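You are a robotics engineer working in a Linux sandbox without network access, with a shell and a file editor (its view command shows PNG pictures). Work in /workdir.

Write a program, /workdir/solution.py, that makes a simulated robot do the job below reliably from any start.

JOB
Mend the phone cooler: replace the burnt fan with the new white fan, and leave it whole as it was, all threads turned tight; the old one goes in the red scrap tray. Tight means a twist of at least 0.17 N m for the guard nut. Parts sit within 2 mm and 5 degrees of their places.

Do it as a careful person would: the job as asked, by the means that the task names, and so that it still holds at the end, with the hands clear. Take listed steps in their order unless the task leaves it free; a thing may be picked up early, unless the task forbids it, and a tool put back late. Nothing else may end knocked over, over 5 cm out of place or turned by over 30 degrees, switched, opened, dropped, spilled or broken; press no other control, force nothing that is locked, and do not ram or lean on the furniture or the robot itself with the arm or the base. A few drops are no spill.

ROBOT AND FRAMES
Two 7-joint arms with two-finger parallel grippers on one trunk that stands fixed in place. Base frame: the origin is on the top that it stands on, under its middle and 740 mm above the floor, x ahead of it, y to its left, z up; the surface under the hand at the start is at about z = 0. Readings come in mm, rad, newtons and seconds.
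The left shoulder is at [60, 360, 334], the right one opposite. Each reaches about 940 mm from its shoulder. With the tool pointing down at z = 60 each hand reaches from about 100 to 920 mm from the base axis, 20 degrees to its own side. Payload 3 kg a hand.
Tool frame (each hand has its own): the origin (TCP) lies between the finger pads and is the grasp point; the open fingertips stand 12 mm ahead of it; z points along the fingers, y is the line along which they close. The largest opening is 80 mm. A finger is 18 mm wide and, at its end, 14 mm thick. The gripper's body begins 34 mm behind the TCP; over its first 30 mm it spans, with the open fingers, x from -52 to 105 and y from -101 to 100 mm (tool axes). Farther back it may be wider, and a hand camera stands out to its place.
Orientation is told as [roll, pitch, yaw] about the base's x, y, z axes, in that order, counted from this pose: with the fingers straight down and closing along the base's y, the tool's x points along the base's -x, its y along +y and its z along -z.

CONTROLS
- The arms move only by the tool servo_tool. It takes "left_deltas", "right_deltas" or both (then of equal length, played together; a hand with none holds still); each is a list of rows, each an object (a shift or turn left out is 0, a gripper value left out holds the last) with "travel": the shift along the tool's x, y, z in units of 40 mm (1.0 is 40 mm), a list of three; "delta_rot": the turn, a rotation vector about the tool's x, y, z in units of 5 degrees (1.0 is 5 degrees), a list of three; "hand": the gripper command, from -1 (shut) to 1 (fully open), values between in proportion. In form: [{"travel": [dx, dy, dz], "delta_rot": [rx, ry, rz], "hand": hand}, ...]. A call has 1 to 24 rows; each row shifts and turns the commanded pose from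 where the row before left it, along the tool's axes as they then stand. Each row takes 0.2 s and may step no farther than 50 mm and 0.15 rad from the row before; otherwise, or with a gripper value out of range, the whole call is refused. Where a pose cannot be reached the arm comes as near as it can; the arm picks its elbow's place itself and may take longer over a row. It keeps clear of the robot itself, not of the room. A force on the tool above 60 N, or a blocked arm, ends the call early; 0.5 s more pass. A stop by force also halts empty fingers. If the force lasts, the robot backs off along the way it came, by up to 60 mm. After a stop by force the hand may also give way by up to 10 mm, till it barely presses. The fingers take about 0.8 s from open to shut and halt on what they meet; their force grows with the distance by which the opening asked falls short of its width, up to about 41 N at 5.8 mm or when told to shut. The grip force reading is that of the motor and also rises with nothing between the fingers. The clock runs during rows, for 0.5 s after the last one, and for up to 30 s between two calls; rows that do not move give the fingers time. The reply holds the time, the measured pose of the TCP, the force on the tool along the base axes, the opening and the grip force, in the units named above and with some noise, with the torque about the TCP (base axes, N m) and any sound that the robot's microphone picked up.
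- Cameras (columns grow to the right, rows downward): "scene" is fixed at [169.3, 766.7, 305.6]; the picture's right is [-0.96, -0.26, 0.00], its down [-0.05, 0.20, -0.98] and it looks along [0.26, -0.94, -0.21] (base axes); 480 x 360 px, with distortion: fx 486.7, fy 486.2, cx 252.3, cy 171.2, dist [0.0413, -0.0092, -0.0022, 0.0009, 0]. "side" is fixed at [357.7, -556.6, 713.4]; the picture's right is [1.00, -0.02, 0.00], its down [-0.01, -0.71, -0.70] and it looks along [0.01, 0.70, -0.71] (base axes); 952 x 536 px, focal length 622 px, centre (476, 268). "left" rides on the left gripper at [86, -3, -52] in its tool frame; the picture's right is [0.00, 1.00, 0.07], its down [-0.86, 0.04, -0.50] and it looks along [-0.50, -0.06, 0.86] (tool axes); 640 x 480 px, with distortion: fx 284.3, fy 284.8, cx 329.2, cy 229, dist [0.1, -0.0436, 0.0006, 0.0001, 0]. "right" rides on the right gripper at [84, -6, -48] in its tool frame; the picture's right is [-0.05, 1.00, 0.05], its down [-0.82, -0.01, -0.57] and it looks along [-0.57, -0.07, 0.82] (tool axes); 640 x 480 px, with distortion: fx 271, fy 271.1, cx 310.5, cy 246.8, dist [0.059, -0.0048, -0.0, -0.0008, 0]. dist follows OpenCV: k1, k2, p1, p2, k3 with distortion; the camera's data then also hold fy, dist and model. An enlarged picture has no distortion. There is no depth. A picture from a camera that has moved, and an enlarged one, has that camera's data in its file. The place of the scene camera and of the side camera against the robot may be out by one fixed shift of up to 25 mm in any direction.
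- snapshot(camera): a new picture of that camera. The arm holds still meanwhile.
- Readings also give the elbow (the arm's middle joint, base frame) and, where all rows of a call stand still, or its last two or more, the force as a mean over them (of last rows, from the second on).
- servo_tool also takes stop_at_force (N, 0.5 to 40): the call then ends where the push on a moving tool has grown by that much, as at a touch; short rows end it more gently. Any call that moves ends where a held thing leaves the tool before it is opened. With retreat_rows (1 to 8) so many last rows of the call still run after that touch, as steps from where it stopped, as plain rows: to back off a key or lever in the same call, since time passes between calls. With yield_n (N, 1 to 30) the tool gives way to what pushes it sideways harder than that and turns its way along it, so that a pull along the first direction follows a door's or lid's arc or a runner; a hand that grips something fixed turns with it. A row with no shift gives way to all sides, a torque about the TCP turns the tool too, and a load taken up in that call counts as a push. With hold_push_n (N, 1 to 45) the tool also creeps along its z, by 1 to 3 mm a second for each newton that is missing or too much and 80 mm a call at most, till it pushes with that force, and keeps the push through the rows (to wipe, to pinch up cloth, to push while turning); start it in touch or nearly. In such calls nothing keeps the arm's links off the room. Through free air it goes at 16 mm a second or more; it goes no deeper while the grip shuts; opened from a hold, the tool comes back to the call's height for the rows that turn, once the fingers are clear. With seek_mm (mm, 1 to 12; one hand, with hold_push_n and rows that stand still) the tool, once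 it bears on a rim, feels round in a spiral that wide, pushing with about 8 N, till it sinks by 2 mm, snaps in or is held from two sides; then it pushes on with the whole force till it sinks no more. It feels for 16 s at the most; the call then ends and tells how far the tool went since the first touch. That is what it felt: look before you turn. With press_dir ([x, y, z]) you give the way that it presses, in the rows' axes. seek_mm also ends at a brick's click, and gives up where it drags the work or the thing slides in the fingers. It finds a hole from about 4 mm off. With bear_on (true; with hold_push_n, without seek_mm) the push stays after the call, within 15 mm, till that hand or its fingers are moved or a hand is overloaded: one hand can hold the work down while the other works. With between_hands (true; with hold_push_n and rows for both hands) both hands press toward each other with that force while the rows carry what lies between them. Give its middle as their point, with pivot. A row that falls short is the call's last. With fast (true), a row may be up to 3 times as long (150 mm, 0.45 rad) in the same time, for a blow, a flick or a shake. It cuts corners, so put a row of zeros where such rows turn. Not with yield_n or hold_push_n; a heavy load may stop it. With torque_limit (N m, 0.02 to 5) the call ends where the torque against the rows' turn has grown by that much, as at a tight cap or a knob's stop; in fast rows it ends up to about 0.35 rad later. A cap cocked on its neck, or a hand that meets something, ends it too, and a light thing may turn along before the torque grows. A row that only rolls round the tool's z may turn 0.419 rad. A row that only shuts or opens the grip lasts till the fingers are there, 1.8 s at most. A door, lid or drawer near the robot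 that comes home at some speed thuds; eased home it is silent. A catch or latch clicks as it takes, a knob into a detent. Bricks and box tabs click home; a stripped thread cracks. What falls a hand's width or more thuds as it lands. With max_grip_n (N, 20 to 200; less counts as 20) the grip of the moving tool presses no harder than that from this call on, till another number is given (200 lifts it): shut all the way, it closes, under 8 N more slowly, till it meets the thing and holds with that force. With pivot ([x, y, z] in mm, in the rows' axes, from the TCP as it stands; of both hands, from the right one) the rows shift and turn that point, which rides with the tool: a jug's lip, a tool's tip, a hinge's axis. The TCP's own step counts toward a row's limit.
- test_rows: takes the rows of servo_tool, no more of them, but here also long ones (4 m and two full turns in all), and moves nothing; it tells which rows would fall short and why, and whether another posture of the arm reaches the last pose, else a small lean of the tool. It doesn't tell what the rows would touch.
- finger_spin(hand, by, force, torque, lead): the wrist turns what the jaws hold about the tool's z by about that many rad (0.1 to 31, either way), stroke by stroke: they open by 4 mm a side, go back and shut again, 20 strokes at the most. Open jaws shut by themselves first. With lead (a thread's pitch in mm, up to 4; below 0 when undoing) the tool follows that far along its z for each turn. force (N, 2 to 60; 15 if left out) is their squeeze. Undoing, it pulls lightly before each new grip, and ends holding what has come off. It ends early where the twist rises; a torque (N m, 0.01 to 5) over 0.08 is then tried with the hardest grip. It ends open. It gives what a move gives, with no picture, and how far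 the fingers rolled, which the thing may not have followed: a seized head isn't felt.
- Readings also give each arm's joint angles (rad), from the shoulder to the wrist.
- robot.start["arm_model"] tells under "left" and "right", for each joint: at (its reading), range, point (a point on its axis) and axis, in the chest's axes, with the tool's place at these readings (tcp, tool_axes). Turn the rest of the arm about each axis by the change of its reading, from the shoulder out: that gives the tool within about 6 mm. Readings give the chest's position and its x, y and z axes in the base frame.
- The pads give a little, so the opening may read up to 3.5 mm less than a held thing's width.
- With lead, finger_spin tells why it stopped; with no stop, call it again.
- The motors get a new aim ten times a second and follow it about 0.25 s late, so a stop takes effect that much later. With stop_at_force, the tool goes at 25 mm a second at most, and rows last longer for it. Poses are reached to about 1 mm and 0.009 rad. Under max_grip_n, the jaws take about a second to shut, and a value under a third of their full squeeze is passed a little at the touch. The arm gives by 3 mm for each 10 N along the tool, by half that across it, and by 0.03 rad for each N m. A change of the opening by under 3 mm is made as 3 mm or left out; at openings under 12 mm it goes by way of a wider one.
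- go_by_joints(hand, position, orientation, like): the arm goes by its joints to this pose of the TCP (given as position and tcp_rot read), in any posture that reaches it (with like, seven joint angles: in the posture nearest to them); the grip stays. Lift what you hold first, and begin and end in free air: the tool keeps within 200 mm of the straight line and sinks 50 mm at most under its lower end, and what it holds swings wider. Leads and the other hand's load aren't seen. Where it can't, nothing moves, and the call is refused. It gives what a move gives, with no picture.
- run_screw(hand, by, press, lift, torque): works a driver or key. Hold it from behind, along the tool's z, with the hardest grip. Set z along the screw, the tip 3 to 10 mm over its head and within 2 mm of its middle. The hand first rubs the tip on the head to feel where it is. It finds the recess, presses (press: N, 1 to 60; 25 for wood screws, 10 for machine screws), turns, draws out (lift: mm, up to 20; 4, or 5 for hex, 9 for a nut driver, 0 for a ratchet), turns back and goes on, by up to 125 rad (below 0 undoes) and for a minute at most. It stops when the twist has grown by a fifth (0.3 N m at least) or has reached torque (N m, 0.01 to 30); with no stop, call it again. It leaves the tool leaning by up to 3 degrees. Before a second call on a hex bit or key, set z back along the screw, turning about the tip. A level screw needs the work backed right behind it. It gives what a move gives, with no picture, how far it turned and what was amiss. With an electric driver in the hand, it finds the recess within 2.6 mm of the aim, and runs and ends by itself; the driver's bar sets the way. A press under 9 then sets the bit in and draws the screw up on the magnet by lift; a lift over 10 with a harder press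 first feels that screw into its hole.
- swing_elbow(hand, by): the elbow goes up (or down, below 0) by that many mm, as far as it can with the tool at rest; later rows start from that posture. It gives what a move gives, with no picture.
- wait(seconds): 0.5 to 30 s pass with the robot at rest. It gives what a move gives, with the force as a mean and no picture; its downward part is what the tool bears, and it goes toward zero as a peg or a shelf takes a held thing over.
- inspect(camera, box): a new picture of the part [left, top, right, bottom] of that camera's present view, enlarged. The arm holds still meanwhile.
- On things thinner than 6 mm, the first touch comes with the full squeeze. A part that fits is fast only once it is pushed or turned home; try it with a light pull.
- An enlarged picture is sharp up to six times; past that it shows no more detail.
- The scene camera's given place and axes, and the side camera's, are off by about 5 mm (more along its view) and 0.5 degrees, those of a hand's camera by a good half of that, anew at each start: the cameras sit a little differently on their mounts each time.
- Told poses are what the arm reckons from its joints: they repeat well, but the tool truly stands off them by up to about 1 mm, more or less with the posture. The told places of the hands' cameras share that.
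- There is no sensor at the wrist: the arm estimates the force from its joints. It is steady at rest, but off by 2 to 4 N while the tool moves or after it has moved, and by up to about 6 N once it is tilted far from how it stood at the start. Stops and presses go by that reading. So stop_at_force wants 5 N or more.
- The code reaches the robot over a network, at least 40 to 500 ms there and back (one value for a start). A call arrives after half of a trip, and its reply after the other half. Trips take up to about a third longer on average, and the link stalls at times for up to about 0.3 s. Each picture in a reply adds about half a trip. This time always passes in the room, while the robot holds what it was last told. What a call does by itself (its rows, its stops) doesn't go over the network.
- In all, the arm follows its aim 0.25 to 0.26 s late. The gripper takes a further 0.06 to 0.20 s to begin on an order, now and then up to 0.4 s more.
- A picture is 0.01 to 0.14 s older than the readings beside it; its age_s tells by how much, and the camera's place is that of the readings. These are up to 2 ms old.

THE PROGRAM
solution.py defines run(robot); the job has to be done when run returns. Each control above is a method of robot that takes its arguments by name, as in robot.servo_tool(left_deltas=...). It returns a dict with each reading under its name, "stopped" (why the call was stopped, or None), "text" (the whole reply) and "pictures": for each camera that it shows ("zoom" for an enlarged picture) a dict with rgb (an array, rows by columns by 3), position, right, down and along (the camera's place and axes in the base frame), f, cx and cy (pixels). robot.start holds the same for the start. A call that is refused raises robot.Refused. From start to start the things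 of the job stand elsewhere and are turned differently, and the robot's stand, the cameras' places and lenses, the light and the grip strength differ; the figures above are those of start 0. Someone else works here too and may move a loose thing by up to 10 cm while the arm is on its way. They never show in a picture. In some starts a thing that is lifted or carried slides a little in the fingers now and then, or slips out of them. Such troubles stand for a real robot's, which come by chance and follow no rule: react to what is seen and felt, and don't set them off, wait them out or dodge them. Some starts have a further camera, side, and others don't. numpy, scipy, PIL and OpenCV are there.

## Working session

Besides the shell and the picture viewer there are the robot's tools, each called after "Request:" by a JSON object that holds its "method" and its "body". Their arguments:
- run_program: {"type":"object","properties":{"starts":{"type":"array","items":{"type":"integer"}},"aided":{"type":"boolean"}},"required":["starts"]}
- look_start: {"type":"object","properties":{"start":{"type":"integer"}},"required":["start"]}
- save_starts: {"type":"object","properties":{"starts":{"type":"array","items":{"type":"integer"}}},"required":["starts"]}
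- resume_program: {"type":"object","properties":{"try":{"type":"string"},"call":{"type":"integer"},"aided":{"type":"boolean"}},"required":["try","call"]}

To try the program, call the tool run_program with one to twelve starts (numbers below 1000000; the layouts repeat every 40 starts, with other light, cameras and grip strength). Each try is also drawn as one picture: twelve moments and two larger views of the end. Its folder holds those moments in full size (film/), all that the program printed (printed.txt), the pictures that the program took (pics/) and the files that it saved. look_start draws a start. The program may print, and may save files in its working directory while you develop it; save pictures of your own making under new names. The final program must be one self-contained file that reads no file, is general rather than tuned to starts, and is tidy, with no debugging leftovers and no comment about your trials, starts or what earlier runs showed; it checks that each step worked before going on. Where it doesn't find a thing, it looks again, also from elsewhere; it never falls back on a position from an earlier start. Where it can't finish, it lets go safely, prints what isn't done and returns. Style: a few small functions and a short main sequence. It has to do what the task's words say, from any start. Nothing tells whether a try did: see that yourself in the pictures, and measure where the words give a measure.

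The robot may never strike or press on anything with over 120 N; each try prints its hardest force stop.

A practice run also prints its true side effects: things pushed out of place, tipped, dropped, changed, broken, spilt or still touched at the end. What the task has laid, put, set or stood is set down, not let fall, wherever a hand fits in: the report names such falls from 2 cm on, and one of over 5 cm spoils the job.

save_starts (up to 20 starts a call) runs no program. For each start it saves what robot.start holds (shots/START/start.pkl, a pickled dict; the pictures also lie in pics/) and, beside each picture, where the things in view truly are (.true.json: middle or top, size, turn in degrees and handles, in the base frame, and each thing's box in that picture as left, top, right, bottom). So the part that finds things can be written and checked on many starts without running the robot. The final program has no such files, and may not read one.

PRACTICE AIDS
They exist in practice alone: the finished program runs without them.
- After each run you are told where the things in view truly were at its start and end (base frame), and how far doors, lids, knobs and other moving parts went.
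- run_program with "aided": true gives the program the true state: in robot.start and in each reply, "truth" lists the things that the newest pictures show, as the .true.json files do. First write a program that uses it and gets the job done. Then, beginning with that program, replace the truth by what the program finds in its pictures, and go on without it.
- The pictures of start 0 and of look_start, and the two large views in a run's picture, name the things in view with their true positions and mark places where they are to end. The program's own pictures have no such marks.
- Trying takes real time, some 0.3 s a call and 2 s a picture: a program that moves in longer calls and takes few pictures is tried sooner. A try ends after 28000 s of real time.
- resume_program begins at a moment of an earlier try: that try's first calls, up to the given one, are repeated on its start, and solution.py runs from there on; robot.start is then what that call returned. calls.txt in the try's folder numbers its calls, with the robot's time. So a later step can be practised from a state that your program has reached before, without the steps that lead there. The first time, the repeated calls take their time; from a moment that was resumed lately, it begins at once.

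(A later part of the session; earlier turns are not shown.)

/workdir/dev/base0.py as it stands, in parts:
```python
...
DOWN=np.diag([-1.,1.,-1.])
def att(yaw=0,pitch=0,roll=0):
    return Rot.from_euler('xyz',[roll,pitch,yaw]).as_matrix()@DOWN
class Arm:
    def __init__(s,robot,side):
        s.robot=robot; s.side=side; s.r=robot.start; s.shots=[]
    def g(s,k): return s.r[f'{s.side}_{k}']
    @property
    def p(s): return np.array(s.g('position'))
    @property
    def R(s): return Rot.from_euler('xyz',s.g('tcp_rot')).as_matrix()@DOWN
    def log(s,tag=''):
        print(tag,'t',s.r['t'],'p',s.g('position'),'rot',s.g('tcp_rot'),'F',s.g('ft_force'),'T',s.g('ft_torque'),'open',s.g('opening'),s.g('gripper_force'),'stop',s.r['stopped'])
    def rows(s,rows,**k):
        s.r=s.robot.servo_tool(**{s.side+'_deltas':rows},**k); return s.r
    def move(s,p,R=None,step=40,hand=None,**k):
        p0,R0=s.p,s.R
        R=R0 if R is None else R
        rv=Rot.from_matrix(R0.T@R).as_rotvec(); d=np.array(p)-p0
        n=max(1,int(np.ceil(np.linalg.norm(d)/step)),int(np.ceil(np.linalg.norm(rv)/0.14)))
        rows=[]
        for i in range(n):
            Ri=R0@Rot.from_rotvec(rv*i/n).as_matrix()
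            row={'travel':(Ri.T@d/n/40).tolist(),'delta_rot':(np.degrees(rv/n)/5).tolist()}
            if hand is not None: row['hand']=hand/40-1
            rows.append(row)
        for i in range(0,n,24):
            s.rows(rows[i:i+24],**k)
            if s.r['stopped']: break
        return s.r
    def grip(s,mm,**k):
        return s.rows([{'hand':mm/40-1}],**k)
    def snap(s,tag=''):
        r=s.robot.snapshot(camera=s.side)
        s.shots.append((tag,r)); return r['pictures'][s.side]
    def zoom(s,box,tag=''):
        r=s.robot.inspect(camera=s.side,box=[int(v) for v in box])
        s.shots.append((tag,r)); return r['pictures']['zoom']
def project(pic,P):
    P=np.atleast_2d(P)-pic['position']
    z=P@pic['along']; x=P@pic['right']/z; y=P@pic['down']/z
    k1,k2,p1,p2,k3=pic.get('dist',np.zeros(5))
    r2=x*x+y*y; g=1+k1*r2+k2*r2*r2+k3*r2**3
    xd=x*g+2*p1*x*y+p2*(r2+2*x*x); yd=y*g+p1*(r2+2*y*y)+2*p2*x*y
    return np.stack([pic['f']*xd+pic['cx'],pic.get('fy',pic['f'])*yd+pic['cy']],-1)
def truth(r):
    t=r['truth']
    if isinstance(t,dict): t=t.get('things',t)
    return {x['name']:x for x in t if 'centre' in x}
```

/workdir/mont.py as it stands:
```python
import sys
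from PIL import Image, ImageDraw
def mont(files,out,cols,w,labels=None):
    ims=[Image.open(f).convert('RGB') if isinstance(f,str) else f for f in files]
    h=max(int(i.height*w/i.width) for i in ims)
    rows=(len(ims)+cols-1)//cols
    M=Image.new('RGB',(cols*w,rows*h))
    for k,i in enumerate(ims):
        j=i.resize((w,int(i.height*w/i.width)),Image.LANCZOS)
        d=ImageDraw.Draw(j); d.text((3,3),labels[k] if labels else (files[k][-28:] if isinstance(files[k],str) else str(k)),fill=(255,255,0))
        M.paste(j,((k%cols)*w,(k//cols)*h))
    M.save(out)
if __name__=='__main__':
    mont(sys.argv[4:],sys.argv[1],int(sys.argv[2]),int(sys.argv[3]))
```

```bash
cd /workdir; cat runs/009_start3/calls.txt; cat >> dev/base0.py <<'E'
def show(a,names,r=None):
    T=truth(r or a.shots[-1][1])
    print('    ',' | '.join(f"{n} {T[n]['centre'][:2]} y{T[n]['yaw']} t{T[n]['tilt']} z{T[n]['foot_top_z']}" for n in names if n in T))
def look(a,c,r=45,tag='',names=('guard nut','cooler foot')):
    pic=a.snap(tag)
    pts=np.array(c)+np.array([[x,y,z] for x in (-r,r) for y in (-r,r) for z in (-10,10)])*np.array([.8,.8,1])
    u=project(pic,pts); lo=np.maximum(u.min(0),0); hi=np.minimum(u.max(0),[640,480])
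    show(a,names)
    a.zoom([*lo,*hi],tag)
def extra(a): print('    ',[l for l in a.r['text'].split('\n') if not l.startswith(('left_','right_','chest','t:'))])
E
cat dev/base0.py > solution.py; cat >> solution.py <<'E'
def turn(a,ang,dz,**k):
    n=int(np.ceil(abs(ang)/0.149))
    rows=[{'travel':[0,0,dz/n/40],'delta_rot':[0,0,np.degrees(ang/n)/5]}]*n
    a.rows(rows,**k)
def roll(a,ang):
    n=int(np.ceil(abs(ang)/0.4))
    a.rows([{'delta_rot':[0,0,np.degrees(ang/n)/5]}]*n)
def run(robot):
    T=truth(robot.start)
    a=Arm(robot,'left')
    c=np.array(T['guard nut']['centre']); z0=T['white fan']['foot_top_z'][0]
    a.move([380,a.p[1],330],att())
    a.move([c[0],c[1],120],att(-np.pi/2),hand=45)
    z=T['guard nut']['foot_top_z'][0]+14
    a.move([c[0],c[1],z],att(-np.pi/2),step=10); a.log('at nut'); extra(a)
    for i in range(16):
        a.grip(0)
        turn(a,-np.pi,-0.625); a.log(f'turned {i+1}'); extra(a)
        a.rows([{'travel':[0,0,-3/40]}]); a.snap(); show(a,['guard nut','cooler foot'])
        TT=truth(a.shots[-1][1])
        if TT['fan guard']['foot_top_z'][0]<=T['fan guard']['foot_top_z'][0]+1: break
        a.rows([{'travel':[0,0,3/40]}])
        a.grip(36)
        roll(a,np.pi)
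        z+=0.625
        a.move([c[0],c[1],z],att(-np.pi/2))
    a.move(a.p+[0,0,15],step=5); a.log('up')
    look(a,a.p-[0,0,15],22)
    pickle.dump(a.shots,open('shots.pkl','wb'))
E
```

```text
1 1.4 s servo_tool
2 3.4 s servo_tool
3 5.1 s servo_tool
4 5.9 s servo_tool
5 7.0 s servo_tool
6 7.1 s snapshot
7 7.2 s inspect
8 42.9 s finger_spin
9 43.0 s snapshot
10 43.0 s inspect
11 75.5 s finger_spin
12 75.5 s snapshot
13 75.8 s inspect
```

Request:
{"method": "run_program", "body": {"starts": [3], "aided": true}}

```text
start 3: the program ran to its end; ended at 26 s after 18 calls; force stops 0; side effects: cooler knob is still touched; picture: runs/010_start3/film.png
truly, at the start (base frame, mm): white fan middle [323.0, -188.0, 12.0], turned -72.0 degrees; fan shroud middle [328.0, 1.0, 26.0], turned -90.0 degrees; fan guard middle [328.0, 1.0, 42.0], turned -90.0 degrees; guard nut middle [328.0, 1.0, 52.0], turned -90.0 degrees; burnt fan middle [328.0, 1.0, 30.0], turned -90.0 degrees; red scrap tray top [321.0, 216.0, 12.0], turned -14.0 degrees; phone cooler leaflet middle [580.0, 92.0, 128.0], turned -86.0 degrees; red scrap tray middle [321.0, 216.0, 22.0], turned -14.0 degrees; cooler foot middle [328.0, 1.0, 31.0], turned -90.0 degrees; parts bin middle [588.0, -427.0, 63.0], turned -77.0 degrees; repair pallet middle [297.0, 1.0, 4.0], turned -90.0 degrees
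truly, at the end (base frame, mm): heat sink middle [329.0, 2.0, 38.0], turned -90.0 degrees; white fan middle [323.0, -187.0, 12.0], turned -72.0 degrees; fan shroud middle [329.0, 2.0, 43.0], turned -90.0 degrees; fan guard middle [329.0, 2.0, 59.0], turned -90.0 degrees; guard nut middle [329.0, 3.0, 70.0], turned -90.0 degrees; burnt fan middle [329.0, 2.0, 47.0], turned -90.0 degrees; red scrap tray top [321.0, 216.0, 12.0], turned -14.0 degrees; cooler foot middle [328.0, 2.0, 48.0], turned -90.0 degrees; repair pallet middle [297.0, 1.0, 4.0], turned -90.0 degrees; red scrap tray middle [321.0, 216.0, 22.0], turned -14.0 degrees; phone cooler leaflet middle [580.0, 92.0, 128.0], turned -86.0 degrees; parts bin middle [588.0, -427.0, 63.0], turned -77.0 degrees
at nut t 6.4 p [328.3, 0.7, 59.9] rot [-0.002, 0.004, -1.569] F [0.3, 0.8, -0.2] T [-0.3, -0.02, 0.01] open 45.1 0.0 stop None
     ["left joints allow a turn about the tool's z of: [3.84, -3.491]"]
turned 1 t 12.5 p [327.9, 0.3, 60.7] rot [0.0, 0.003, 1.573] F [-0.2, 0.8, 1.7] T [-0.08, -0.18, -0.02] open 23.7 36.1 stop None
     ["left joints allow a turn about the tool's z of: [6.283, -0.349]"]
     guard nut [328.0, 1.0] y90.0 t1 z[48.0, 61.0] | cooler foot [328.0, 1.0] y-89.0 t1 z[9.0, 56.0]
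turned 2 t 23.9 p [328.1, 0.8, 61.3] rot [0.002, 0.005, 1.583] F [0.2, -3.7, 1.8] T [-0.17, -0.07, 0.0] open 23.7 36.8 stop None
     ["left joints allow a turn about the tool's z of: [6.283, -0.349]"]
     guard nut [328.0, 3.0] y-90.0 t2 z[48.0, 61.0] | cooler foot [328.0, 2.0] y-90.0 t2 z[8.0, 57.0]
up t 26.0 p [328.5, 1.6, 77.8] rot [0.005, 0.003, 1.578] F [0.6, -0.7, -2.6] T [-0.03, 0.0, -0.04] open 23.7 36.7 stop None
     guard nut [329.0, 3.0] y-90.0 t2 z[63.0, 77.0] | cooler foot [328.0, 2.0] y-90.0 t2 z[23.0, 72.0]
```

```bash
cd /workdir; cat dev/base0.py > solution.py; cat >> solution.py <<'E'
def run(robot):
    a=Arm(robot,'left')
    a.move([380,a.p[1],330],att())
    a.move([330,0,120],att(),hand=45)
    np.set_printoptions(precision=1,suppress=True)
    def st(tag): print(tag,a.p-[330,0,120],np.array(a.g('tcp_rot'))*1000,a.g('ft_force'),a.g('ft_torque'))
    st('0')
    for i in range(2): a.rows([{'travel':[0,0,0]}]); st('zero')
    for i in range(4): a.rows([{'travel':[0,0.001,0]}]); st('y.04')
    for i in range(5): a.rows([{'travel':[0,0.0075,0]}]); st('y.3')
    for i in range(4): a.rows([{'travel':[0,-0.025,0]}]); st('y-1')
    for i in range(6): a.rows([{'travel':[0,0,0.25*(-1)**i]}]); st('z10')
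    for i in range(4): a.rows([{'travel':[0,0,0.05*(-1)**i]}]*5+[{}]*3); st('z10 slow')
    for i in range(4): a.rows([{'travel':[0,0,0.05*(-1)**i]}]*5,stop_at_force=6); st('z10 stop')
    for i in range(6): a.move([330,0,120],att()); st('fix')
E
```

```text
(no output)
```

Request:
{"method": "run_program", "body": {"starts": [3], "aided": true}}

```text
start 3: the program ran to its end; ended at 39 s after 37 calls; force stops 0; side effects: none; picture: runs/011_start3/film.png
truly, at the start (base frame, mm): white fan middle [323.0, -188.0, 12.0], turned -72.0 degrees; fan shroud middle [328.0, 1.0, 26.0], turned -90.0 degrees; fan guard middle [328.0, 1.0, 42.0], turned -90.0 degrees; guard nut middle [328.0, 1.0, 52.0], turned -90.0 degrees; burnt fan middle [328.0, 1.0, 30.0], turned -90.0 degrees; red scrap tray top [321.0, 216.0, 12.0], turned -14.0 degrees; phone cooler leaflet middle [580.0, 92.0, 128.0], turned -86.0 degrees; red scrap tray middle [321.0, 216.0, 22.0], turned -14.0 degrees; cooler foot middle [328.0, 1.0, 31.0], turned -90.0 degrees; parts bin middle [588.0, -427.0, 63.0], turned -77.0 degrees; repair pallet middle [297.0, 1.0, 4.0], turned -90.0 degrees
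truly, at the end (base frame, mm): white fan middle [323.0, -188.0, 12.0], turned -72.0 degrees; fan shroud middle [328.0, 1.0, 26.0], turned -90.0 degrees; fan guard middle [328.0, 1.0, 42.0], turned -90.0 degrees; guard nut middle [328.0, 1.0, 52.0], turned -90.0 degrees; burnt fan middle [328.0, 1.0, 30.0], turned -90.0 degrees; red scrap tray top [321.0, 216.0, 12.0], turned -14.0 degrees; cooler foot middle [328.0, 1.0, 31.0], turned -90.0 degrees; repair pallet middle [297.0, 1.0, 4.0], turned -90.0 degrees; red scrap tray middle [321.0, 216.0, 22.0], turned -14.0 degrees; phone cooler leaflet middle [580.0, 92.0, 128.0], turned -86.0 degrees; parts bin middle [588.0, -427.0, 63.0], turned -77.0 degrees
0.] [1.8, 0.7, -1.7] [-0.17, 0.14, 0.1]
zero [-0.7  0.2  0.9] [ 0. -2.  0.] [1.8, 0.7, -1.6] [-0.18, 0.15, 0.11]
y.04 [-0.7  0.2  0.9] [ 0. -2.  0.] [1.7, 0.7, -1.7] [-0.17, 0.14, 0.11]
y.04 [-0.7  0.2  0.9] [ 0. -2.  0.] [1.8, 0.7, -1.7] [-0.16, 0.15, 0.1]
y.04 [-0.7  0.2  0.9] [ 0. -2.  0.] [1.7, 0.6, -1.7] [-0.18, 0.14, 0.11]
y.04 [-0.7  0.2  0.9] [ 0. -2.  0.] [1.8, 0.7, -1.6] [-0.18, 0.15, 0.1]
y.3 [-0.7  0.2  0.9] [ 0. -2.  0.] [1.7, 0.7, -1.7] [-0.17, 0.14, 0.11]
y.3 [-0.7  0.2  0.9] [ 0. -2.  0.] [1.7, 0.7, -1.6] [-0.17, 0.14, 0.11]
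y.3 [-0.3  1.4  0.5] [ 0. -2.  0.] [1.5, 0.3, -1.5] [-0.11, 0.2, 0.15]
y.3 [-0.3  1.3  0.5] [ 0. -2.  0.] [1.5, 0.3, -1.5] [-0.1, 0.2, 0.14]
y.3 [-0.3  1.4  0.5] [ 0. -2.  0.] [1.4, 0.3, -1.5] [-0.09, 0.2, 0.13]
y-1 [-0.3  1.4  0.5] [ 0. -2.  0.] [1.4, 0.3, -1.4] [-0.11, 0.19, 0.14]
y-1 [-0.9  0.2  0.7] [ 0. -2.  0.] [1.7, 0.3, -1.4] [-0.15, 0.22, 0.1]
y-1 [-0.5 -1.3  0.8] [ 0. -2.  0.] [1.0, 0.6, -1.0] [-0.21, 0.06, 0.07]
y-1 [-1.1 -2.1  0.8] [ 0. -2.  0.] [1.1, 0.4, -1.0] [-0.14, -0.02, 0.01]
z10 [ -0.9  -2.5 -10.3] [ 0. -2.  0.] [0.5, 0.6, -1.4] [-0.1, 0.06, 0.06]
z10 [-0.8 -2.3  0.5] [2. 4. 0.] [1.4, 0.1, -2.0] [-0.16, 0.13, -0.05]
z10 [-0.6 -2.5 -9.5] [3. 5. 0.] [1.0, 1.2, 0.2] [-0.11, 0.03, 0.02]
z10 [-1.  -2.   0.4] [3. 5. 0.] [-0.4, -0.3, 1.0] [-0.13, -0.1, 0.06]
z10 [-0.9 -2.6 -9.3] [3. 5. 0.] [1.7, 0.3, -0.3] [-0.13, 0.25, 0.13]
z10 [-1.  -2.2  0.1] [3. 5. 0.] [1.0, 0.4, -1.5] [-0.07, 0.09, 0.04]
z10 slow [-0.9 -2.4 -8.9] [3. 5. 0.] [1.2, 0.5, -0.8] [-0.14, -0.08, 0.08]
z10 slow [-0.8 -2.4  0.2] [3. 5. 0.] [0.0, -0.5, -1.4] [-0.14, -0.03, 0.06]
z10 slow [-1.  -2.4 -9.7] [3. 5. 0.] [-1.2, 0.6, -1.4] [-0.03, -0.2, 0.21]
z10 slow [-0.9 -2.1  0.4] [3. 5. 0.] [0.1, -0.6, -1.8] [-0.01, -0.03, -0.04]
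z10 stop [-0.5 -2.8 -9.2] [3. 5. 0.] [-0.1, -0.2, -1.5] [0.03, -0.06, 0.06]
z10 stop [-0.6 -2.3  0.6] [3. 5. 0.] [0.5, -0.3, -2.1] [-0.07, 0.0, -0.01]
z10 stop [-0.8 -2.7 -9.3] [3. 5. 0.] [0.9, -1.4, -0.8] [0.07, 0.0, 0.02]
z10 stop [-0.6 -2.2  0.1] [3. 5. 0.] [-0.5, -0.8, -1.8] [0.04, -0.19, 0.01]
fix [ 0.2 -0.2 -0.1] [-2. -3.  0.] [0.2, -0.2, -2.3] [-0.1, -0.14, 0.15]
fix [-0.7 -0.   0.1] [-2. -3.  0.] [0.6, -0.4, -2.1] [-0.15, -0.14, 0.07]
fix [ 0.2 -0.6  0.2] [3. 5. 0.] [0.4, -0.3, -1.8] [-0.14, -0.1, 0.01]
fix [0.8 0.4 0. ] [-2. -3.  0.] [0.4, -0.5, -1.6] [-0.15, -0.2, 0.08]
fix [-0.6  0.2  0.1] [-2. -3.  0.] [0.4, -0.5, -1.4] [-0.1, -0.11, 0.02]
fix [ 0.4 -0.5  0.2] [4. 5. 0.] [0.1, 1.2, -1.9] [-0.21, -0.06, 0.04]
```

```bash
cd /workdir; cat $(ls -d runs/* | tail -1)/printed.txt | head -20
```

```text
0 [-1.   0.3  0.6] [ 2. -2.  0.] [1.8, 0.7, -1.6] [-0.18, 0.14, 0.11]
zero [-0.7  0.2  0.9] [ 0. -2.  0.] [1.8, 0.7, -1.7] [-0.17, 0.14, 0.1]
zero [-0.7  0.2  0.9] [ 0. -2.  0.] [1.8, 0.7, -1.6] [-0.18, 0.15, 0.11]
y.04 [-0.7  0.2  0.9] [ 0. -2.  0.] [1.7, 0.7, -1.7] [-0.17, 0.14, 0.11]
y.04 [-0.7  0.2  0.9] [ 0. -2.  0.] [1.8, 0.7, -1.7] [-0.16, 0.15, 0.1]
y.04 [-0.7  0.2  0.9] [ 0. -2.  0.] [1.7, 0.6, -1.7] [-0.18, 0.14, 0.11]
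y.04 [-0.7  0.2  0.9] [ 0. -2.  0.] [1.8, 0.7, -1.6] [-0.18, 0.15, 0.1]
y.3 [-0.7  0.2  0.9] [ 0. -2.  0.] [1.7, 0.7, -1.7] [-0.17, 0.14, 0.11]
y.3 [-0.7  0.2  0.9] [ 0. -2.  0.] [1.7, 0.7, -1.6] [-0.17, 0.14, 0.11]
y.3 [-0.3  1.4  0.5] [ 0. -2.  0.] [1.5, 0.3, -1.5] [-0.11, 0.2, 0.15]
y.3 [-0.3  1.3  0.5] [ 0. -2.  0.] [1.5, 0.3, -1.5] [-0.1, 0.2, 0.14]
y.3 [-0.3  1.4  0.5] [ 0. -2.  0.] [1.4, 0.3, -1.5] [-0.09, 0.2, 0.13]
y-1 [-0.3  1.4  0.5] [ 0. -2.  0.] [1.4, 0.3, -1.4] [-0.11, 0.19, 0.14]
y-1 [-0.9  0.2  0.7] [ 0. -2.  0.] [1.7, 0.3, -1.4] [-0.15, 0.22, 0.1]
y-1 [-0.5 -1.3  0.8] [ 0. -2.  0.] [1.0, 0.6, -1.0] [-0.21, 0.06, 0.07]
y-1 [-1.1 -2.1  0.8] [ 0. -2.  0.] [1.1, 0.4, -1.0] [-0.14, -0.02, 0.01]
z10 [ -0.9  -2.5 -10.3] [ 0. -2.  0.] [0.5, 0.6, -1.4] [-0.1, 0.06, 0.06]
z10 [-0.8 -2.3  0.5] [2. 4. 0.] [1.4, 0.1, -2.0] [-0.16, 0.13, -0.05]
z10 [-0.6 -2.5 -9.5] [3. 5. 0.] [1.0, 1.2, 0.2] [-0.11, 0.03, 0.02]
z10 [-1.  -2.   0.4] [3. 5. 0.] [-0.4, -0.3, 1.0] [-0.13, -0.1, 0.06]
```

```bash
cd /workdir; python3 - <<'E'
s=open('dev/base0.py').read()
a=s.index('class Arm'); b=s.index('    def grip(')
new='''class Arm:
    def __init__(s,robot,side):
        s.robot=robot; s.side=side; s.r=robot.start; s.shots=[]
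        if side+'_position' not in s.r: s.r=robot.wait(seconds=0.5)
        s.sync()
    def sync(s): s.cp,s.cR=s.p,s.R
    def g(s,k): return s.r[f'{s.side}_{k}']
    @property
    def p(s): return np.array(s.g('position'))
    @property
    def R(s): return Rot.from_euler('xyz',s.g('tcp_rot')).as_matrix()@DOWN
    def log(s,tag=''):
        print(tag,'t',s.r['t'],'p',s.g('position'),'rot',s.g('tcp_rot'),'F',s.g('ft_force'),'T',s.g('ft_torque'),'open',s.g('opening'),s.g('gripper_force'),s.r['stopped'] or '',[l for l in s.r['text'].split('\\n') if not l.startswith(('left','right','chest','t:','stopped'))] or '')
    def rows(s,rows,**k):
        s.r=s.robot.servo_tool(**{s.side+'_deltas':rows},**k)
        for r in rows:
            s.cp=s.cp+s.cR@np.array(r.get('travel',[0,0,0]))*40
            s.cR=s.cR@Rot.from_rotvec(np.radians(5)*np.array(r.get('delta_rot',[0,0,0]))).as_matrix()
        if s.r['stopped'] or 'hold_push_n' in k or 'yield_n' in k: s.sync()
        return s.r
    def move(s,p,R=None,step=40,hand=None,**k):
        p0,R0=s.cp,s.cR
        R=R0 if R is None else R
        rv=Rot.from_matrix(R0.T@R).as_rotvec(); d=np.array(p)-p0
        n=max(1,int(np.ceil(np.linalg.norm(d)/step)),int(np.ceil(np.linalg.norm(rv)/0.14)))
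        rows=[]
        for i in range(n):
            Ri=R0@Rot.from_rotvec(rv*i/n).as_matrix()
            row={'travel':(Ri.T@d/n/40).tolist(),'delta_rot':(np.degrees(rv/n)/5).tolist()}
            if hand is not None: row['hand']=hand/40-1
            rows.append(row)
        for i in range(0,n,24):
            s.rows(rows[i:i+24],**k)
            if s.r['stopped']: break
        return s.r
    def by(s,d,**k): return s.move(s.cp+d,**k)
    def roll(s,ang,step=0.4,**k):
        n=int(np.ceil(abs(ang)/step))
        return s.rows([{'delta_rot':[0,0,np.degrees(ang/n)/5]}]*n,**k)
'''
open('dev/base0.py','w').write(s[:a]+new+s[b:])
E
cat dev/base0.py > solution.py; cat >> solution.py <<'E'
def run(robot):
    T=truth(robot.start)
    a=Arm(robot,'left')
    c=np.array(T['guard nut']['centre']); z0=T['white fan']['foot_top_z'][0]
    a.move([380,a.p[1],330],att())
    a.move([c[0],c[1],120],att(-np.pi/2),hand=45)
    z=T['guard nut']['foot_top_z'][0]+14
    a.move([c[0],c[1],z],step=10); a.log('at nut'); a.snap()
    for i in range(18):
        a.grip(0)
        a.roll(-np.pi); a.log(f'turned {i+1}');  T0=truth(a.r)
        a.by([0,0,3.5]); show(a,['guard nut','cooler foot'],a.r)
        TT=truth(a.r)
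        if TT['cooler foot']['centre'][2]<=T['cooler foot']['centre'][2]: break
        a.by([0,0,-3.5])
        a.grip(36)
        a.roll(np.pi)
        z+=0.625
        a.move([c[0],c[1],z])
    a.move(a.cp+[0,0,25],step=5); a.log('up')
    look(a,a.p-[0,0,20],26)
    pickle.dump(a.shots,open('shots.pkl','wb'))
E
```

```text
(no output)
```

Request:
{"method": "run_program", "body": {"starts": [3], "aided": true}}

```text
start 3: the program ran to its end; ended at 99 s after 80 calls; force stops 0; side effects: cooler knob is still touched; picture: runs/012_start3/film.png
truly, at the start (base frame, mm): white fan middle [323.0, -188.0, 12.0], turned -72.0 degrees; fan shroud middle [328.0, 1.0, 26.0], turned -90.0 degrees; fan guard middle [328.0, 1.0, 42.0], turned -90.0 degrees; guard nut middle [328.0, 1.0, 52.0], turned -90.0 degrees; burnt fan middle [328.0, 1.0, 30.0], turned -90.0 degrees; red scrap tray top [321.0, 216.0, 12.0], turned -14.0 degrees; phone cooler leaflet middle [580.0, 92.0, 128.0], turned -86.0 degrees; red scrap tray middle [321.0, 216.0, 22.0], turned -14.0 degrees; cooler foot middle [328.0, 1.0, 31.0], turned -90.0 degrees; parts bin middle [588.0, -427.0, 63.0], turned -77.0 degrees; repair pallet middle [297.0, 1.0, 4.0], turned -90.0 degrees
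truly, at the end (base frame, mm): heat sink middle [328.0, 1.0, 22.0], turned -88.0 degrees; white fan middle [323.0, -187.0, 12.0], turned -72.0 degrees; fan shroud middle [328.0, 1.0, 26.0], turned -88.0 degrees; fan guard middle [328.0, 1.0, 42.0], turned -88.0 degrees; guard nut middle [328.0, 2.0, 85.0], turned 89.0 degrees; burnt fan middle [328.0, 1.0, 30.0], turned -88.0 degrees; red scrap tray top [321.0, 216.0, 12.0], turned -14.0 degrees; cooler foot middle [328.0, 1.0, 31.0], turned -88.0 degrees; repair pallet middle [297.0, 1.0, 4.0], turned -90.0 degrees; red scrap tray middle [321.0, 216.0, 22.0], turned -14.0 degrees; phone cooler leaflet middle [580.0, 92.0, 128.0], turned -86.0 degrees; parts bin middle [588.0, -427.0, 63.0], turned -77.0 degrees
z[48.0, 61.0] | cooler foot [328.0, 2.0] y-90.0 t1 z[10.0, 57.0]
turned 2 t 18.3 p [328.1, 1.1, 61.1] rot [0.0, 0.0, 1.576] F [0.4, 0.1, 2.4] T [-0.04, 0.01, 0.07] open 23.7 36.8  
     guard nut [328.0, 1.0] y-90.0 t0 z[48.0, 61.0] | cooler foot [328.0, 1.0] y-88.0 t0 z[9.0, 56.0]
turned 3 t 27.0 p [327.8, 0.5, 61.2] rot [0.005, -0.004, 1.573] F [0.9, 0.1, -1.6] T [-0.06, 0.05, -0.11] open 23.7 37.3  
     guard nut [328.0, 2.0] y90.0 t1 z[50.0, 63.0] | cooler foot [328.0, 1.0] y-89.0 t1 z[10.0, 58.0]
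turned 4 t 35.5 p [328.0, 0.3, 62.2] rot [-0.002, 0.003, 1.578] F [-1.6, 0.5, 2.6] T [-0.03, -0.11, -0.05] open 23.7 36.8  
     guard nut [328.0, 1.0] y-90.0 t1 z[49.0, 62.0] | cooler foot [328.0, 1.0] y-89.0 t1 z[9.0, 57.0]
turned 5 t 44.2 p [328.2, 0.7, 63.0] rot [0.004, 0.001, 1.576] F [0.1, 0.7, 0.4] T [-0.15, 0.09, -0.01] open 23.7 37.4  
     guard nut [328.0, 1.0] y90.0 t0 z[50.0, 62.0] | cooler foot [328.0, 1.0] y-90.0 t0 z[9.0, 56.0]
turned 6 t 52.8 p [327.7, 1.5, 63.6] rot [0.002, 0.002, 1.574] F [0.2, -0.3, 1.5] T [-0.06, -0.05, 0.02] open 23.7 37.1  
     guard nut [328.0, 1.0] y-90.0 t0 z[50.0, 63.0] | cooler foot [328.0, 1.0] y-90.0 t0 z[9.0, 56.0]
turned 7 t 61.6 p [328.0, 0.6, 64.2] rot [0.002, 0.002, 1.576] F [0.0, 1.1, 2.9] T [-0.1, 0.01, 0.04] open 23.7 37.0  
     guard nut [328.0, 1.0] y90.0 t0 z[51.0, 64.0] | cooler foot [328.0, 1.0] y-88.0 t0 z[9.0, 56.0]
turned 8 t 70.1 p [327.8, 0.6, 64.2] rot [0.0, 0.001, 1.575] F [2.2, 0.2, -1.1] T [-0.17, 0.17, 0.0] open 23.7 37.2  
     guard nut [328.0, 1.0] y-90.0 t0 z[52.0, 65.0] | cooler foot [328.0, 1.0] y-89.0 t0 z[10.0, 57.0]
turned 9 t 79.0 p [328.2, 0.7, 65.5] rot [0.003, 0.002, 1.576] F [0.4, 1.2, 2.3] T [-0.05, 0.07, -0.08] open 23.7 36.4  
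     guard nut [328.0, 1.0] y90.0 t0 z[52.0, 65.0] | cooler foot [328.0, 1.0] y-89.0 t0 z[10.0, 56.0]
turned 10 t 87.5 p [328.0, 0.5, 65.9] rot [0.002, 0.0, 1.58] F [0.1, 0.8, 2.4] T [-0.06, 0.01, 0.0] open 23.7 37.5  
     guard nut [328.0, 1.0] y-90.0 t0 z[53.0, 65.0] | cooler foot [328.0, 1.0] y-88.0 t0 z[10.0, 56.0]
turned 11 t 96.4 p [328.6, 0.6, 66.6] rot [0.0, 0.003, 1.578] F [1.1, -0.7, 2.6] T [-0.04, -0.01, 0.03] open 23.7 36.8  
     guard nut [328.0, 2.0] y89.0 t0 z[54.0, 66.0] | cooler foot [328.0, 1.0] y-88.0 t0 z[8.0, 54.0]
up t 98.8 p [328.1, 1.2, 94.0] rot [0.0, 0.004, 1.569] F [0.2, 0.3, -1.2] T [-0.2, 0.01, -0.03] open 23.7 36.9  
     guard nut [328.0, 1.0] y89.0 t0 z[79.0, 92.0] | cooler foot [328.0, 1.0] y-88.0 t0 z[8.0, 54.0]
```

```bash
cd /workdir; d=$(ls -d runs/* | tail -1); cat $d/printed.txt | head -12; tail -3 $d/calls.txt;  python3 mont.py v/m.png 2 640 $(ls $d/pics/*.png | grep -v 000_ | tail -2)
```

```text
at nut t 6.3 p [328.5, 0.9, 59.2] rot [-0.004, 0.002, -1.573] F [0.3, -0.2, -0.9] T [-0.1, 0.01, 0.04] open 45.1 0.1  
turned 1 t 9.7 p [328.0, 0.7, 60.5] rot [0.002, 0.005, 1.574] F [-0.6, 0.4, -1.4] T [-0.18, -0.02, 0.16] open 23.7 37.3  
     guard nut [328.0, 2.0] y91.0 t1 z[48.0, 61.0] | cooler foot [328.0, 2.0] y-90.0 t1 z[10.0, 57.0]
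turned 2 t 18.3 p [328.1, 1.1, 61.1] rot [0.0, 0.0, 1.576] F [0.4, 0.1, 2.4] T [-0.04, 0.01, 0.07] open 23.7 36.8  
     guard nut [328.0, 1.0] y-90.0 t0 z[48.0, 61.0] | cooler foot [328.0, 1.0] y-88.0 t0 z[9.0, 56.0]
turned 3 t 27.0 p [327.8, 0.5, 61.2] rot [0.005, -0.004, 1.573] F [0.9, 0.1, -1.6] T [-0.06, 0.05, -0.11] open 23.7 37.3  
     guard nut [328.0, 2.0] y90.0 t1 z[50.0, 63.0] | cooler foot [328.0, 1.0] y-89.0 t1 z[10.0, 58.0]
turned 4 t 35.5 p [328.0, 0.3, 62.2] rot [-0.002, 0.003, 1.578] F [-1.6, 0.5, 2.6] T [-0.03, -0.11, -0.05] open 23.7 36.8  
     guard nut [328.0, 1.0] y-90.0 t1 z[49.0, 62.0] | cooler foot [328.0, 1.0] y-89.0 t1 z[9.0, 57.0]
turned 5 t 44.2 p [328.2, 0.7, 63.0] rot [0.004, 0.001, 1.576] F [0.1, 0.7, 0.4] T [-0.15, 0.09, -0.01] open 23.7 37.4  
     guard nut [328.0, 1.0] y90.0 t0 z[50.0, 62.0] | cooler foot [328.0, 1.0] y-90.0 t0 z[9.0, 56.0]
turned 6 t 52.8 p [327.7, 1.5, 63.6] rot [0.002, 0.002, 1.574] F [0.2, -0.3, 1.5] T [-0.06, -0.05, 0.02] open 23.7 37.1  
78 98.8 s servo_tool
79 98.8 s snapshot
80 98.9 s inspect
```

View /workdir/v/m.png

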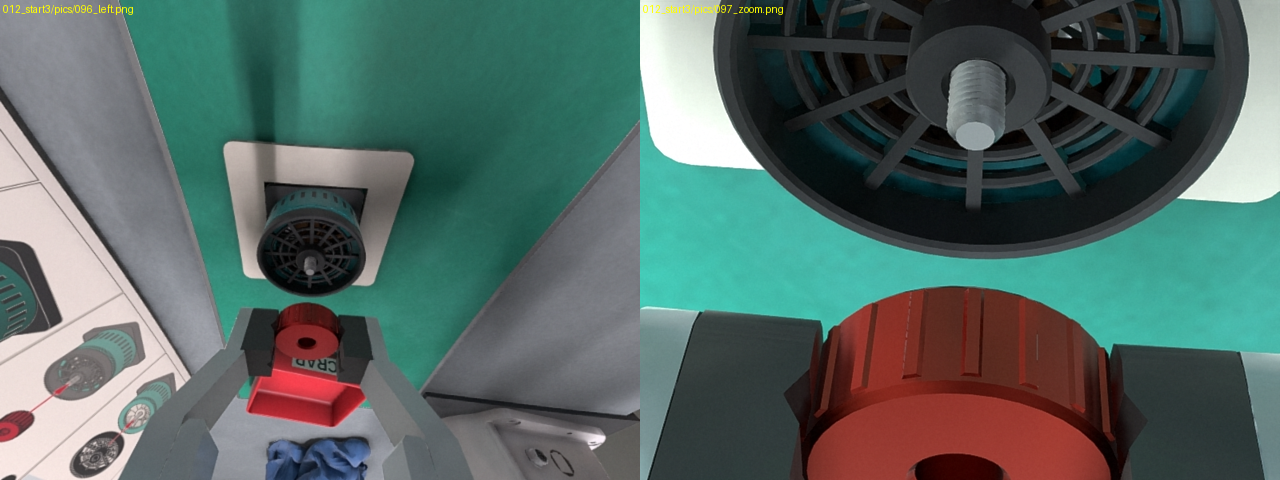

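```bash
cd /workdir; cat dev/base0.py > solution.py; cat >> solution.py <<'E'
ALL=['guard nut','fan guard','fan shroud','burnt fan','white fan','cooler foot']
def run(robot):
    a=Arm(robot,'left')
    c=np.array([328.,1]); z0=8
    a.move([230,0,94],att()); a.move([230,0,30]); a.move([230,0,18],step=1,stop_at_force=5); a.log('nut down')
    a.grip(40); a.move([230,0,70],hand=78); look(a,[230,0,15],22,names=['guard nut'])
    a.move([230,0,90]); a.move([*c,90]); look(a,[*c,40],45)
    a.move([*c,39+12],step=8); a.grip(0); a.log('guard')
    a.move([*c,90],step=3,stop_at_force=15); a.log('guard up'); look(a,a.p-[0,0,20],45,names=ALL[1:3])
    a.move([250,-110,90]); a.move([250,-110,30]); a.move([250,-110,15],step=1,stop_at_force=5); a.log('guard down')
    a.grip(78); a.move([250,-110,60]); look(a,[250,-110,12],45,names=ALL[1:2]); a.move([250,-110,90])
    a.move([*c,90]); look(a,[*c,35],45)
    a.move([*c,26+12],step=8); a.grip(0); a.log('shroud')
    a.move([*c,90],step=3,stop_at_force=15); a.log('shroud up'); look(a,a.p-[0,0,20],45,names=ALL[2:4])
    a.move([370,-110,90]); a.move([370,-110,40]); a.move([370,-110,25],step=1,stop_at_force=5); a.log('shroud down')
    a.grip(78); a.move([370,-110,70]); look(a,[370,-110,20],45,names=ALL[2:3]); a.move([370,-110,90])
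    a.move([*c,80]); look(a,[*c,30],45)
    a.move([c[0]-60,c[1],80]); a.move([c[0]-60,c[1],40]); look(a,[*c,30],45)
    a.move([c[0]-60,c[1],80]); a.move([*c,80])
    a.move([*c,26.5+12],step=8); a.grip(0); a.log('fan')
    a.move([*c,90],step=3,stop_at_force=15); a.log('fan up'); look(a,a.p-[0,0,10],45,names=ALL[3:]+['heat sink']); look(a,[*c,30],45)
E
```

```text
(no output)
```

Request:
{"method": "resume_program", "body": {"try": "012_start3", "call": 80, "aided": true}}

```text
start 3: the program ran to its end; ended at 155 s after 56 calls; force stops 0; side effects: cooler foot was pushed out of place; cooler foot is still touched; cooler shroud is still touched; picture: runs/013_start3/film.png
truly, at the start (base frame, mm): white fan middle [323.0, -188.0, 12.0], turned -72.0 degrees; fan shroud middle [328.0, 1.0, 26.0], turned -90.0 degrees; fan guard middle [328.0, 1.0, 42.0], turned -90.0 degrees; guard nut middle [328.0, 1.0, 52.0], turned -90.0 degrees; burnt fan middle [328.0, 1.0, 30.0], turned -90.0 degrees; red scrap tray top [321.0, 216.0, 12.0], turned -14.0 degrees; phone cooler leaflet middle [580.0, 92.0, 128.0], turned -86.0 degrees; red scrap tray middle [321.0, 216.0, 22.0], turned -14.0 degrees; cooler foot middle [328.0, 1.0, 31.0], turned -90.0 degrees; parts bin middle [588.0, -427.0, 63.0], turned -77.0 degrees; repair pallet middle [297.0, 1.0, 4.0], turned -90.0 degrees
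truly, at the end (base frame, mm): heat sink middle [328.0, 2.0, 74.0], turned -90.0 degrees; white fan middle [323.0, -187.0, 12.0], turned -72.0 degrees; fan shroud middle [330.0, -18.0, 90.0], turned -32.0 degrees; fan guard middle [250.0, -110.0, 12.0], turned -88.0 degrees; guard nut middle [230.0, 0.0, 14.0], turned 0.0 degrees; burnt fan middle [370.0, -109.0, 12.0], turned -90.0 degrees; red scrap tray top [321.0, 216.0, 12.0], turned -14.0 degrees; cooler foot middle [328.0, 2.0, 83.0], turned -90.0 degrees; repair pallet middle [297.0, 1.0, 4.0], turned -90.0 degrees; red scrap tray middle [321.0, 216.0, 22.0], turned -14.0 degrees; phone cooler leaflet middle [580.0, 92.0, 128.0], turned -86.0 degrees; parts bin middle [588.0, -427.0, 63.0], turned -77.0 degrees
n row 11 (left hand): the force on the tool changed by as much as was asked; the commanded pose now lies on the row's line, as far along as the tool got 
     guard nut [230.0, 0.0] y0.0 t0 z[8.0, 20.0]
     guard nut [230.0, 0.0] y0.0 t0 z[8.0, 20.0] | cooler foot [328.0, 1.0] y-88.0 t0 z[8.0, 54.0]
guard t 113.2 p [328.3, 0.9, 50.5] rot [0.0, 0.002, 0.005] F [0.9, 0.2, -0.2] T [-0.08, -0.04, 0.15] open 58.9 37.1  
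guard up t 116.4 p [327.5, 0.7, 89.7] rot [0.0, 0.002, 0.005] F [1.5, 0.7, -2.2] T [-0.14, 0.2, -0.03] open 58.9 37.3  
     fan guard [328.0, 1.0] y-88.0 t0 z[77.0, 85.0] | fan shroud [328.0, 1.0] y-88.0 t0 z[53.0, 77.0]
guard down t 122.0 p [250.0, -110.3, 20.8] rot [0.004, 0.0, 0.0] F [0.6, -0.5, 0.0] T [-0.12, -0.01, 0.08] open 58.9 36.7 stopped in row 12 (left hand): the force on the tool changed by as much as was asked; the commanded pose now lies on the row's line, as far along as the tool got 
     fan guard [250.0, -110.0] y-88.0 t0 z[8.0, 16.0]
     guard nut [230.0, 0.0] y0.0 t0 z[8.0, 20.0] | cooler foot [328.0, 0.0] y-90.0 t0 z[8.0, 54.0]
shroud t 129.8 p [327.8, 1.4, 38.1] rot [0.003, 0.0, 0.0] F [0.5, 0.0, -1.0] T [-0.04, 0.04, 0.09] open 47.4 36.8  
shroud up t 134.0 p [327.8, 1.9, 90.6] rot [0.003, 0.0, 0.0] F [0.3, 0.6, -1.6] T [-0.15, 0.16, -0.02] open 47.4 37.1  
     fan shroud [328.0, -24.0] y-60.0 t72 z[38.0, 111.0] | burnt fan [328.0, 2.0] y-90.0 t0 z[78.0, 87.0]
shroud down t 138.8 p [370.6, -110.5, 36.6] rot [-0.004, -0.002, 0.0] F [0.6, 0.4, -1.5] T [-0.24, 0.06, -0.03] open 47.4 36.6 stopped in row 9 (left hand): the force on the tool changed by as much as was asked; the commanded pose now lies on the row's line, as far along as the tool got 
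     fan shroud [370.0, -148.0] y-48.0 t75 z[16.0, 92.0]
     guard nut [230.0, 0.0] y0.0 t0 z[8.0, 20.0] | cooler foot [328.0, 1.0] y-89.0 t0 z[8.0, 54.0]
     guard nut [230.0, 0.0] y0.0 t0 z[8.0, 20.0] | cooler foot [328.0, 1.0] y-89.0 t0 z[8.0, 54.0]
fan t 150.1 p [327.7, 1.2, 38.9] rot [0.0, -0.002, 0.0] F [2.3, -1.5, 0.5] T [-0.12, -0.03, 0.03] open 5.4 36.9  
fan up t 154.3 p [327.4, 1.6, 90.9] rot [0.0, 0.0, 0.0] F [0.4, 0.3, -3.1] T [-0.17, 0.06, 0.09] open 5.4 37.2  
     burnt fan [370.0, -109.0] y-90.0 t0 z[8.0, 17.0] | white fan [323.0, -187.0] y-72.0 t0 z[8.0, 17.0] | cooler foot [328.0, 2.0] y-90.0 t0 z[60.0, 107.0] | heat sink [328.0, 2.0] y-90.0 t0 z[70.0, 78.0]
     guard nut [230.0, 0.0] y0.0 t0 z[8.0, 20.0] | cooler foot [328.0, 2.0] y-90.0 t0 z[60.0, 107.0]
```

```bash
cd /workdir; d=$(ls -d runs/* | tail -1); cat $d/printed.txt | head -12; tail -1 $d/calls.txt;  python3 mont.py v/m.png 4 480 $(ls $d/pics/*zoom.png | tail -11)
```

```text
nut down t 105.7 p [230.2, 0.2, 23.1] rot [0.0, 0.002, 0.005] F [0.9, 0.7, -0.8] T [-0.22, -0.04, 0.08] open 23.7 36.9 stopped in row 11 (left hand): the force on the tool changed by as much as was asked; the commanded pose now lies on the row's line, as far along as the tool got 
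     guard nut [230.0, 0.0] y0.0 t0 z[8.0, 20.0]
     guard nut [230.0, 0.0] y0.0 t0 z[8.0, 20.0] | cooler foot [328.0, 1.0] y-88.0 t0 z[8.0, 54.0]
guard t 113.2 p [328.3, 0.9, 50.5] rot [0.0, 0.002, 0.005] F [0.9, 0.2, -0.2] T [-0.08, -0.04, 0.15] open 58.9 37.1  
guard up t 116.4 p [327.5, 0.7, 89.7] rot [0.0, 0.002, 0.005] F [1.5, 0.7, -2.2] T [-0.14, 0.2, -0.03] open 58.9 37.3  
     fan guard [328.0, 1.0] y-88.0 t0 z[77.0, 85.0] | fan shroud [328.0, 1.0] y-88.0 t0 z[53.0, 77.0]
guard down t 122.0 p [250.0, -110.3, 20.8] rot [0.004, 0.0, 0.0] F [0.6, -0.5, 0.0] T [-0.12, -0.01, 0.08] open 58.9 36.7 stopped in row 12 (left hand): the force on the tool changed by as much as was asked; the commanded pose now lies on the row's line, as far along as the tool got 
     fan guard [250.0, -110.0] y-88.0 t0 z[8.0, 16.0]
     guard nut [230.0, 0.0] y0.0 t0 z[8.0, 20.0] | cooler foot [328.0, 0.0] y-90.0 t0 z[8.0, 54.0]
shroud t 129.8 p [327.8, 1.4, 38.1] rot [0.003, 0.0, 0.0] F [0.5, 0.0, -1.0] T [-0.04, 0.04, 0.09] open 47.4 36.8  
shroud up t 134.0 p [327.8, 1.9, 90.6] rot [0.003, 0.0, 0.0] F [0.3, 0.6, -1.6] T [-0.15, 0.16, -0.02] open 47.4 37.1  
     fan shroud [328.0, -24.0] y-60.0 t72 z[38.0, 111.0] | burnt fan [328.0, 2.0] y-90.0 t0 z[78.0, 87.0]
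136 154.6 s inspect
```

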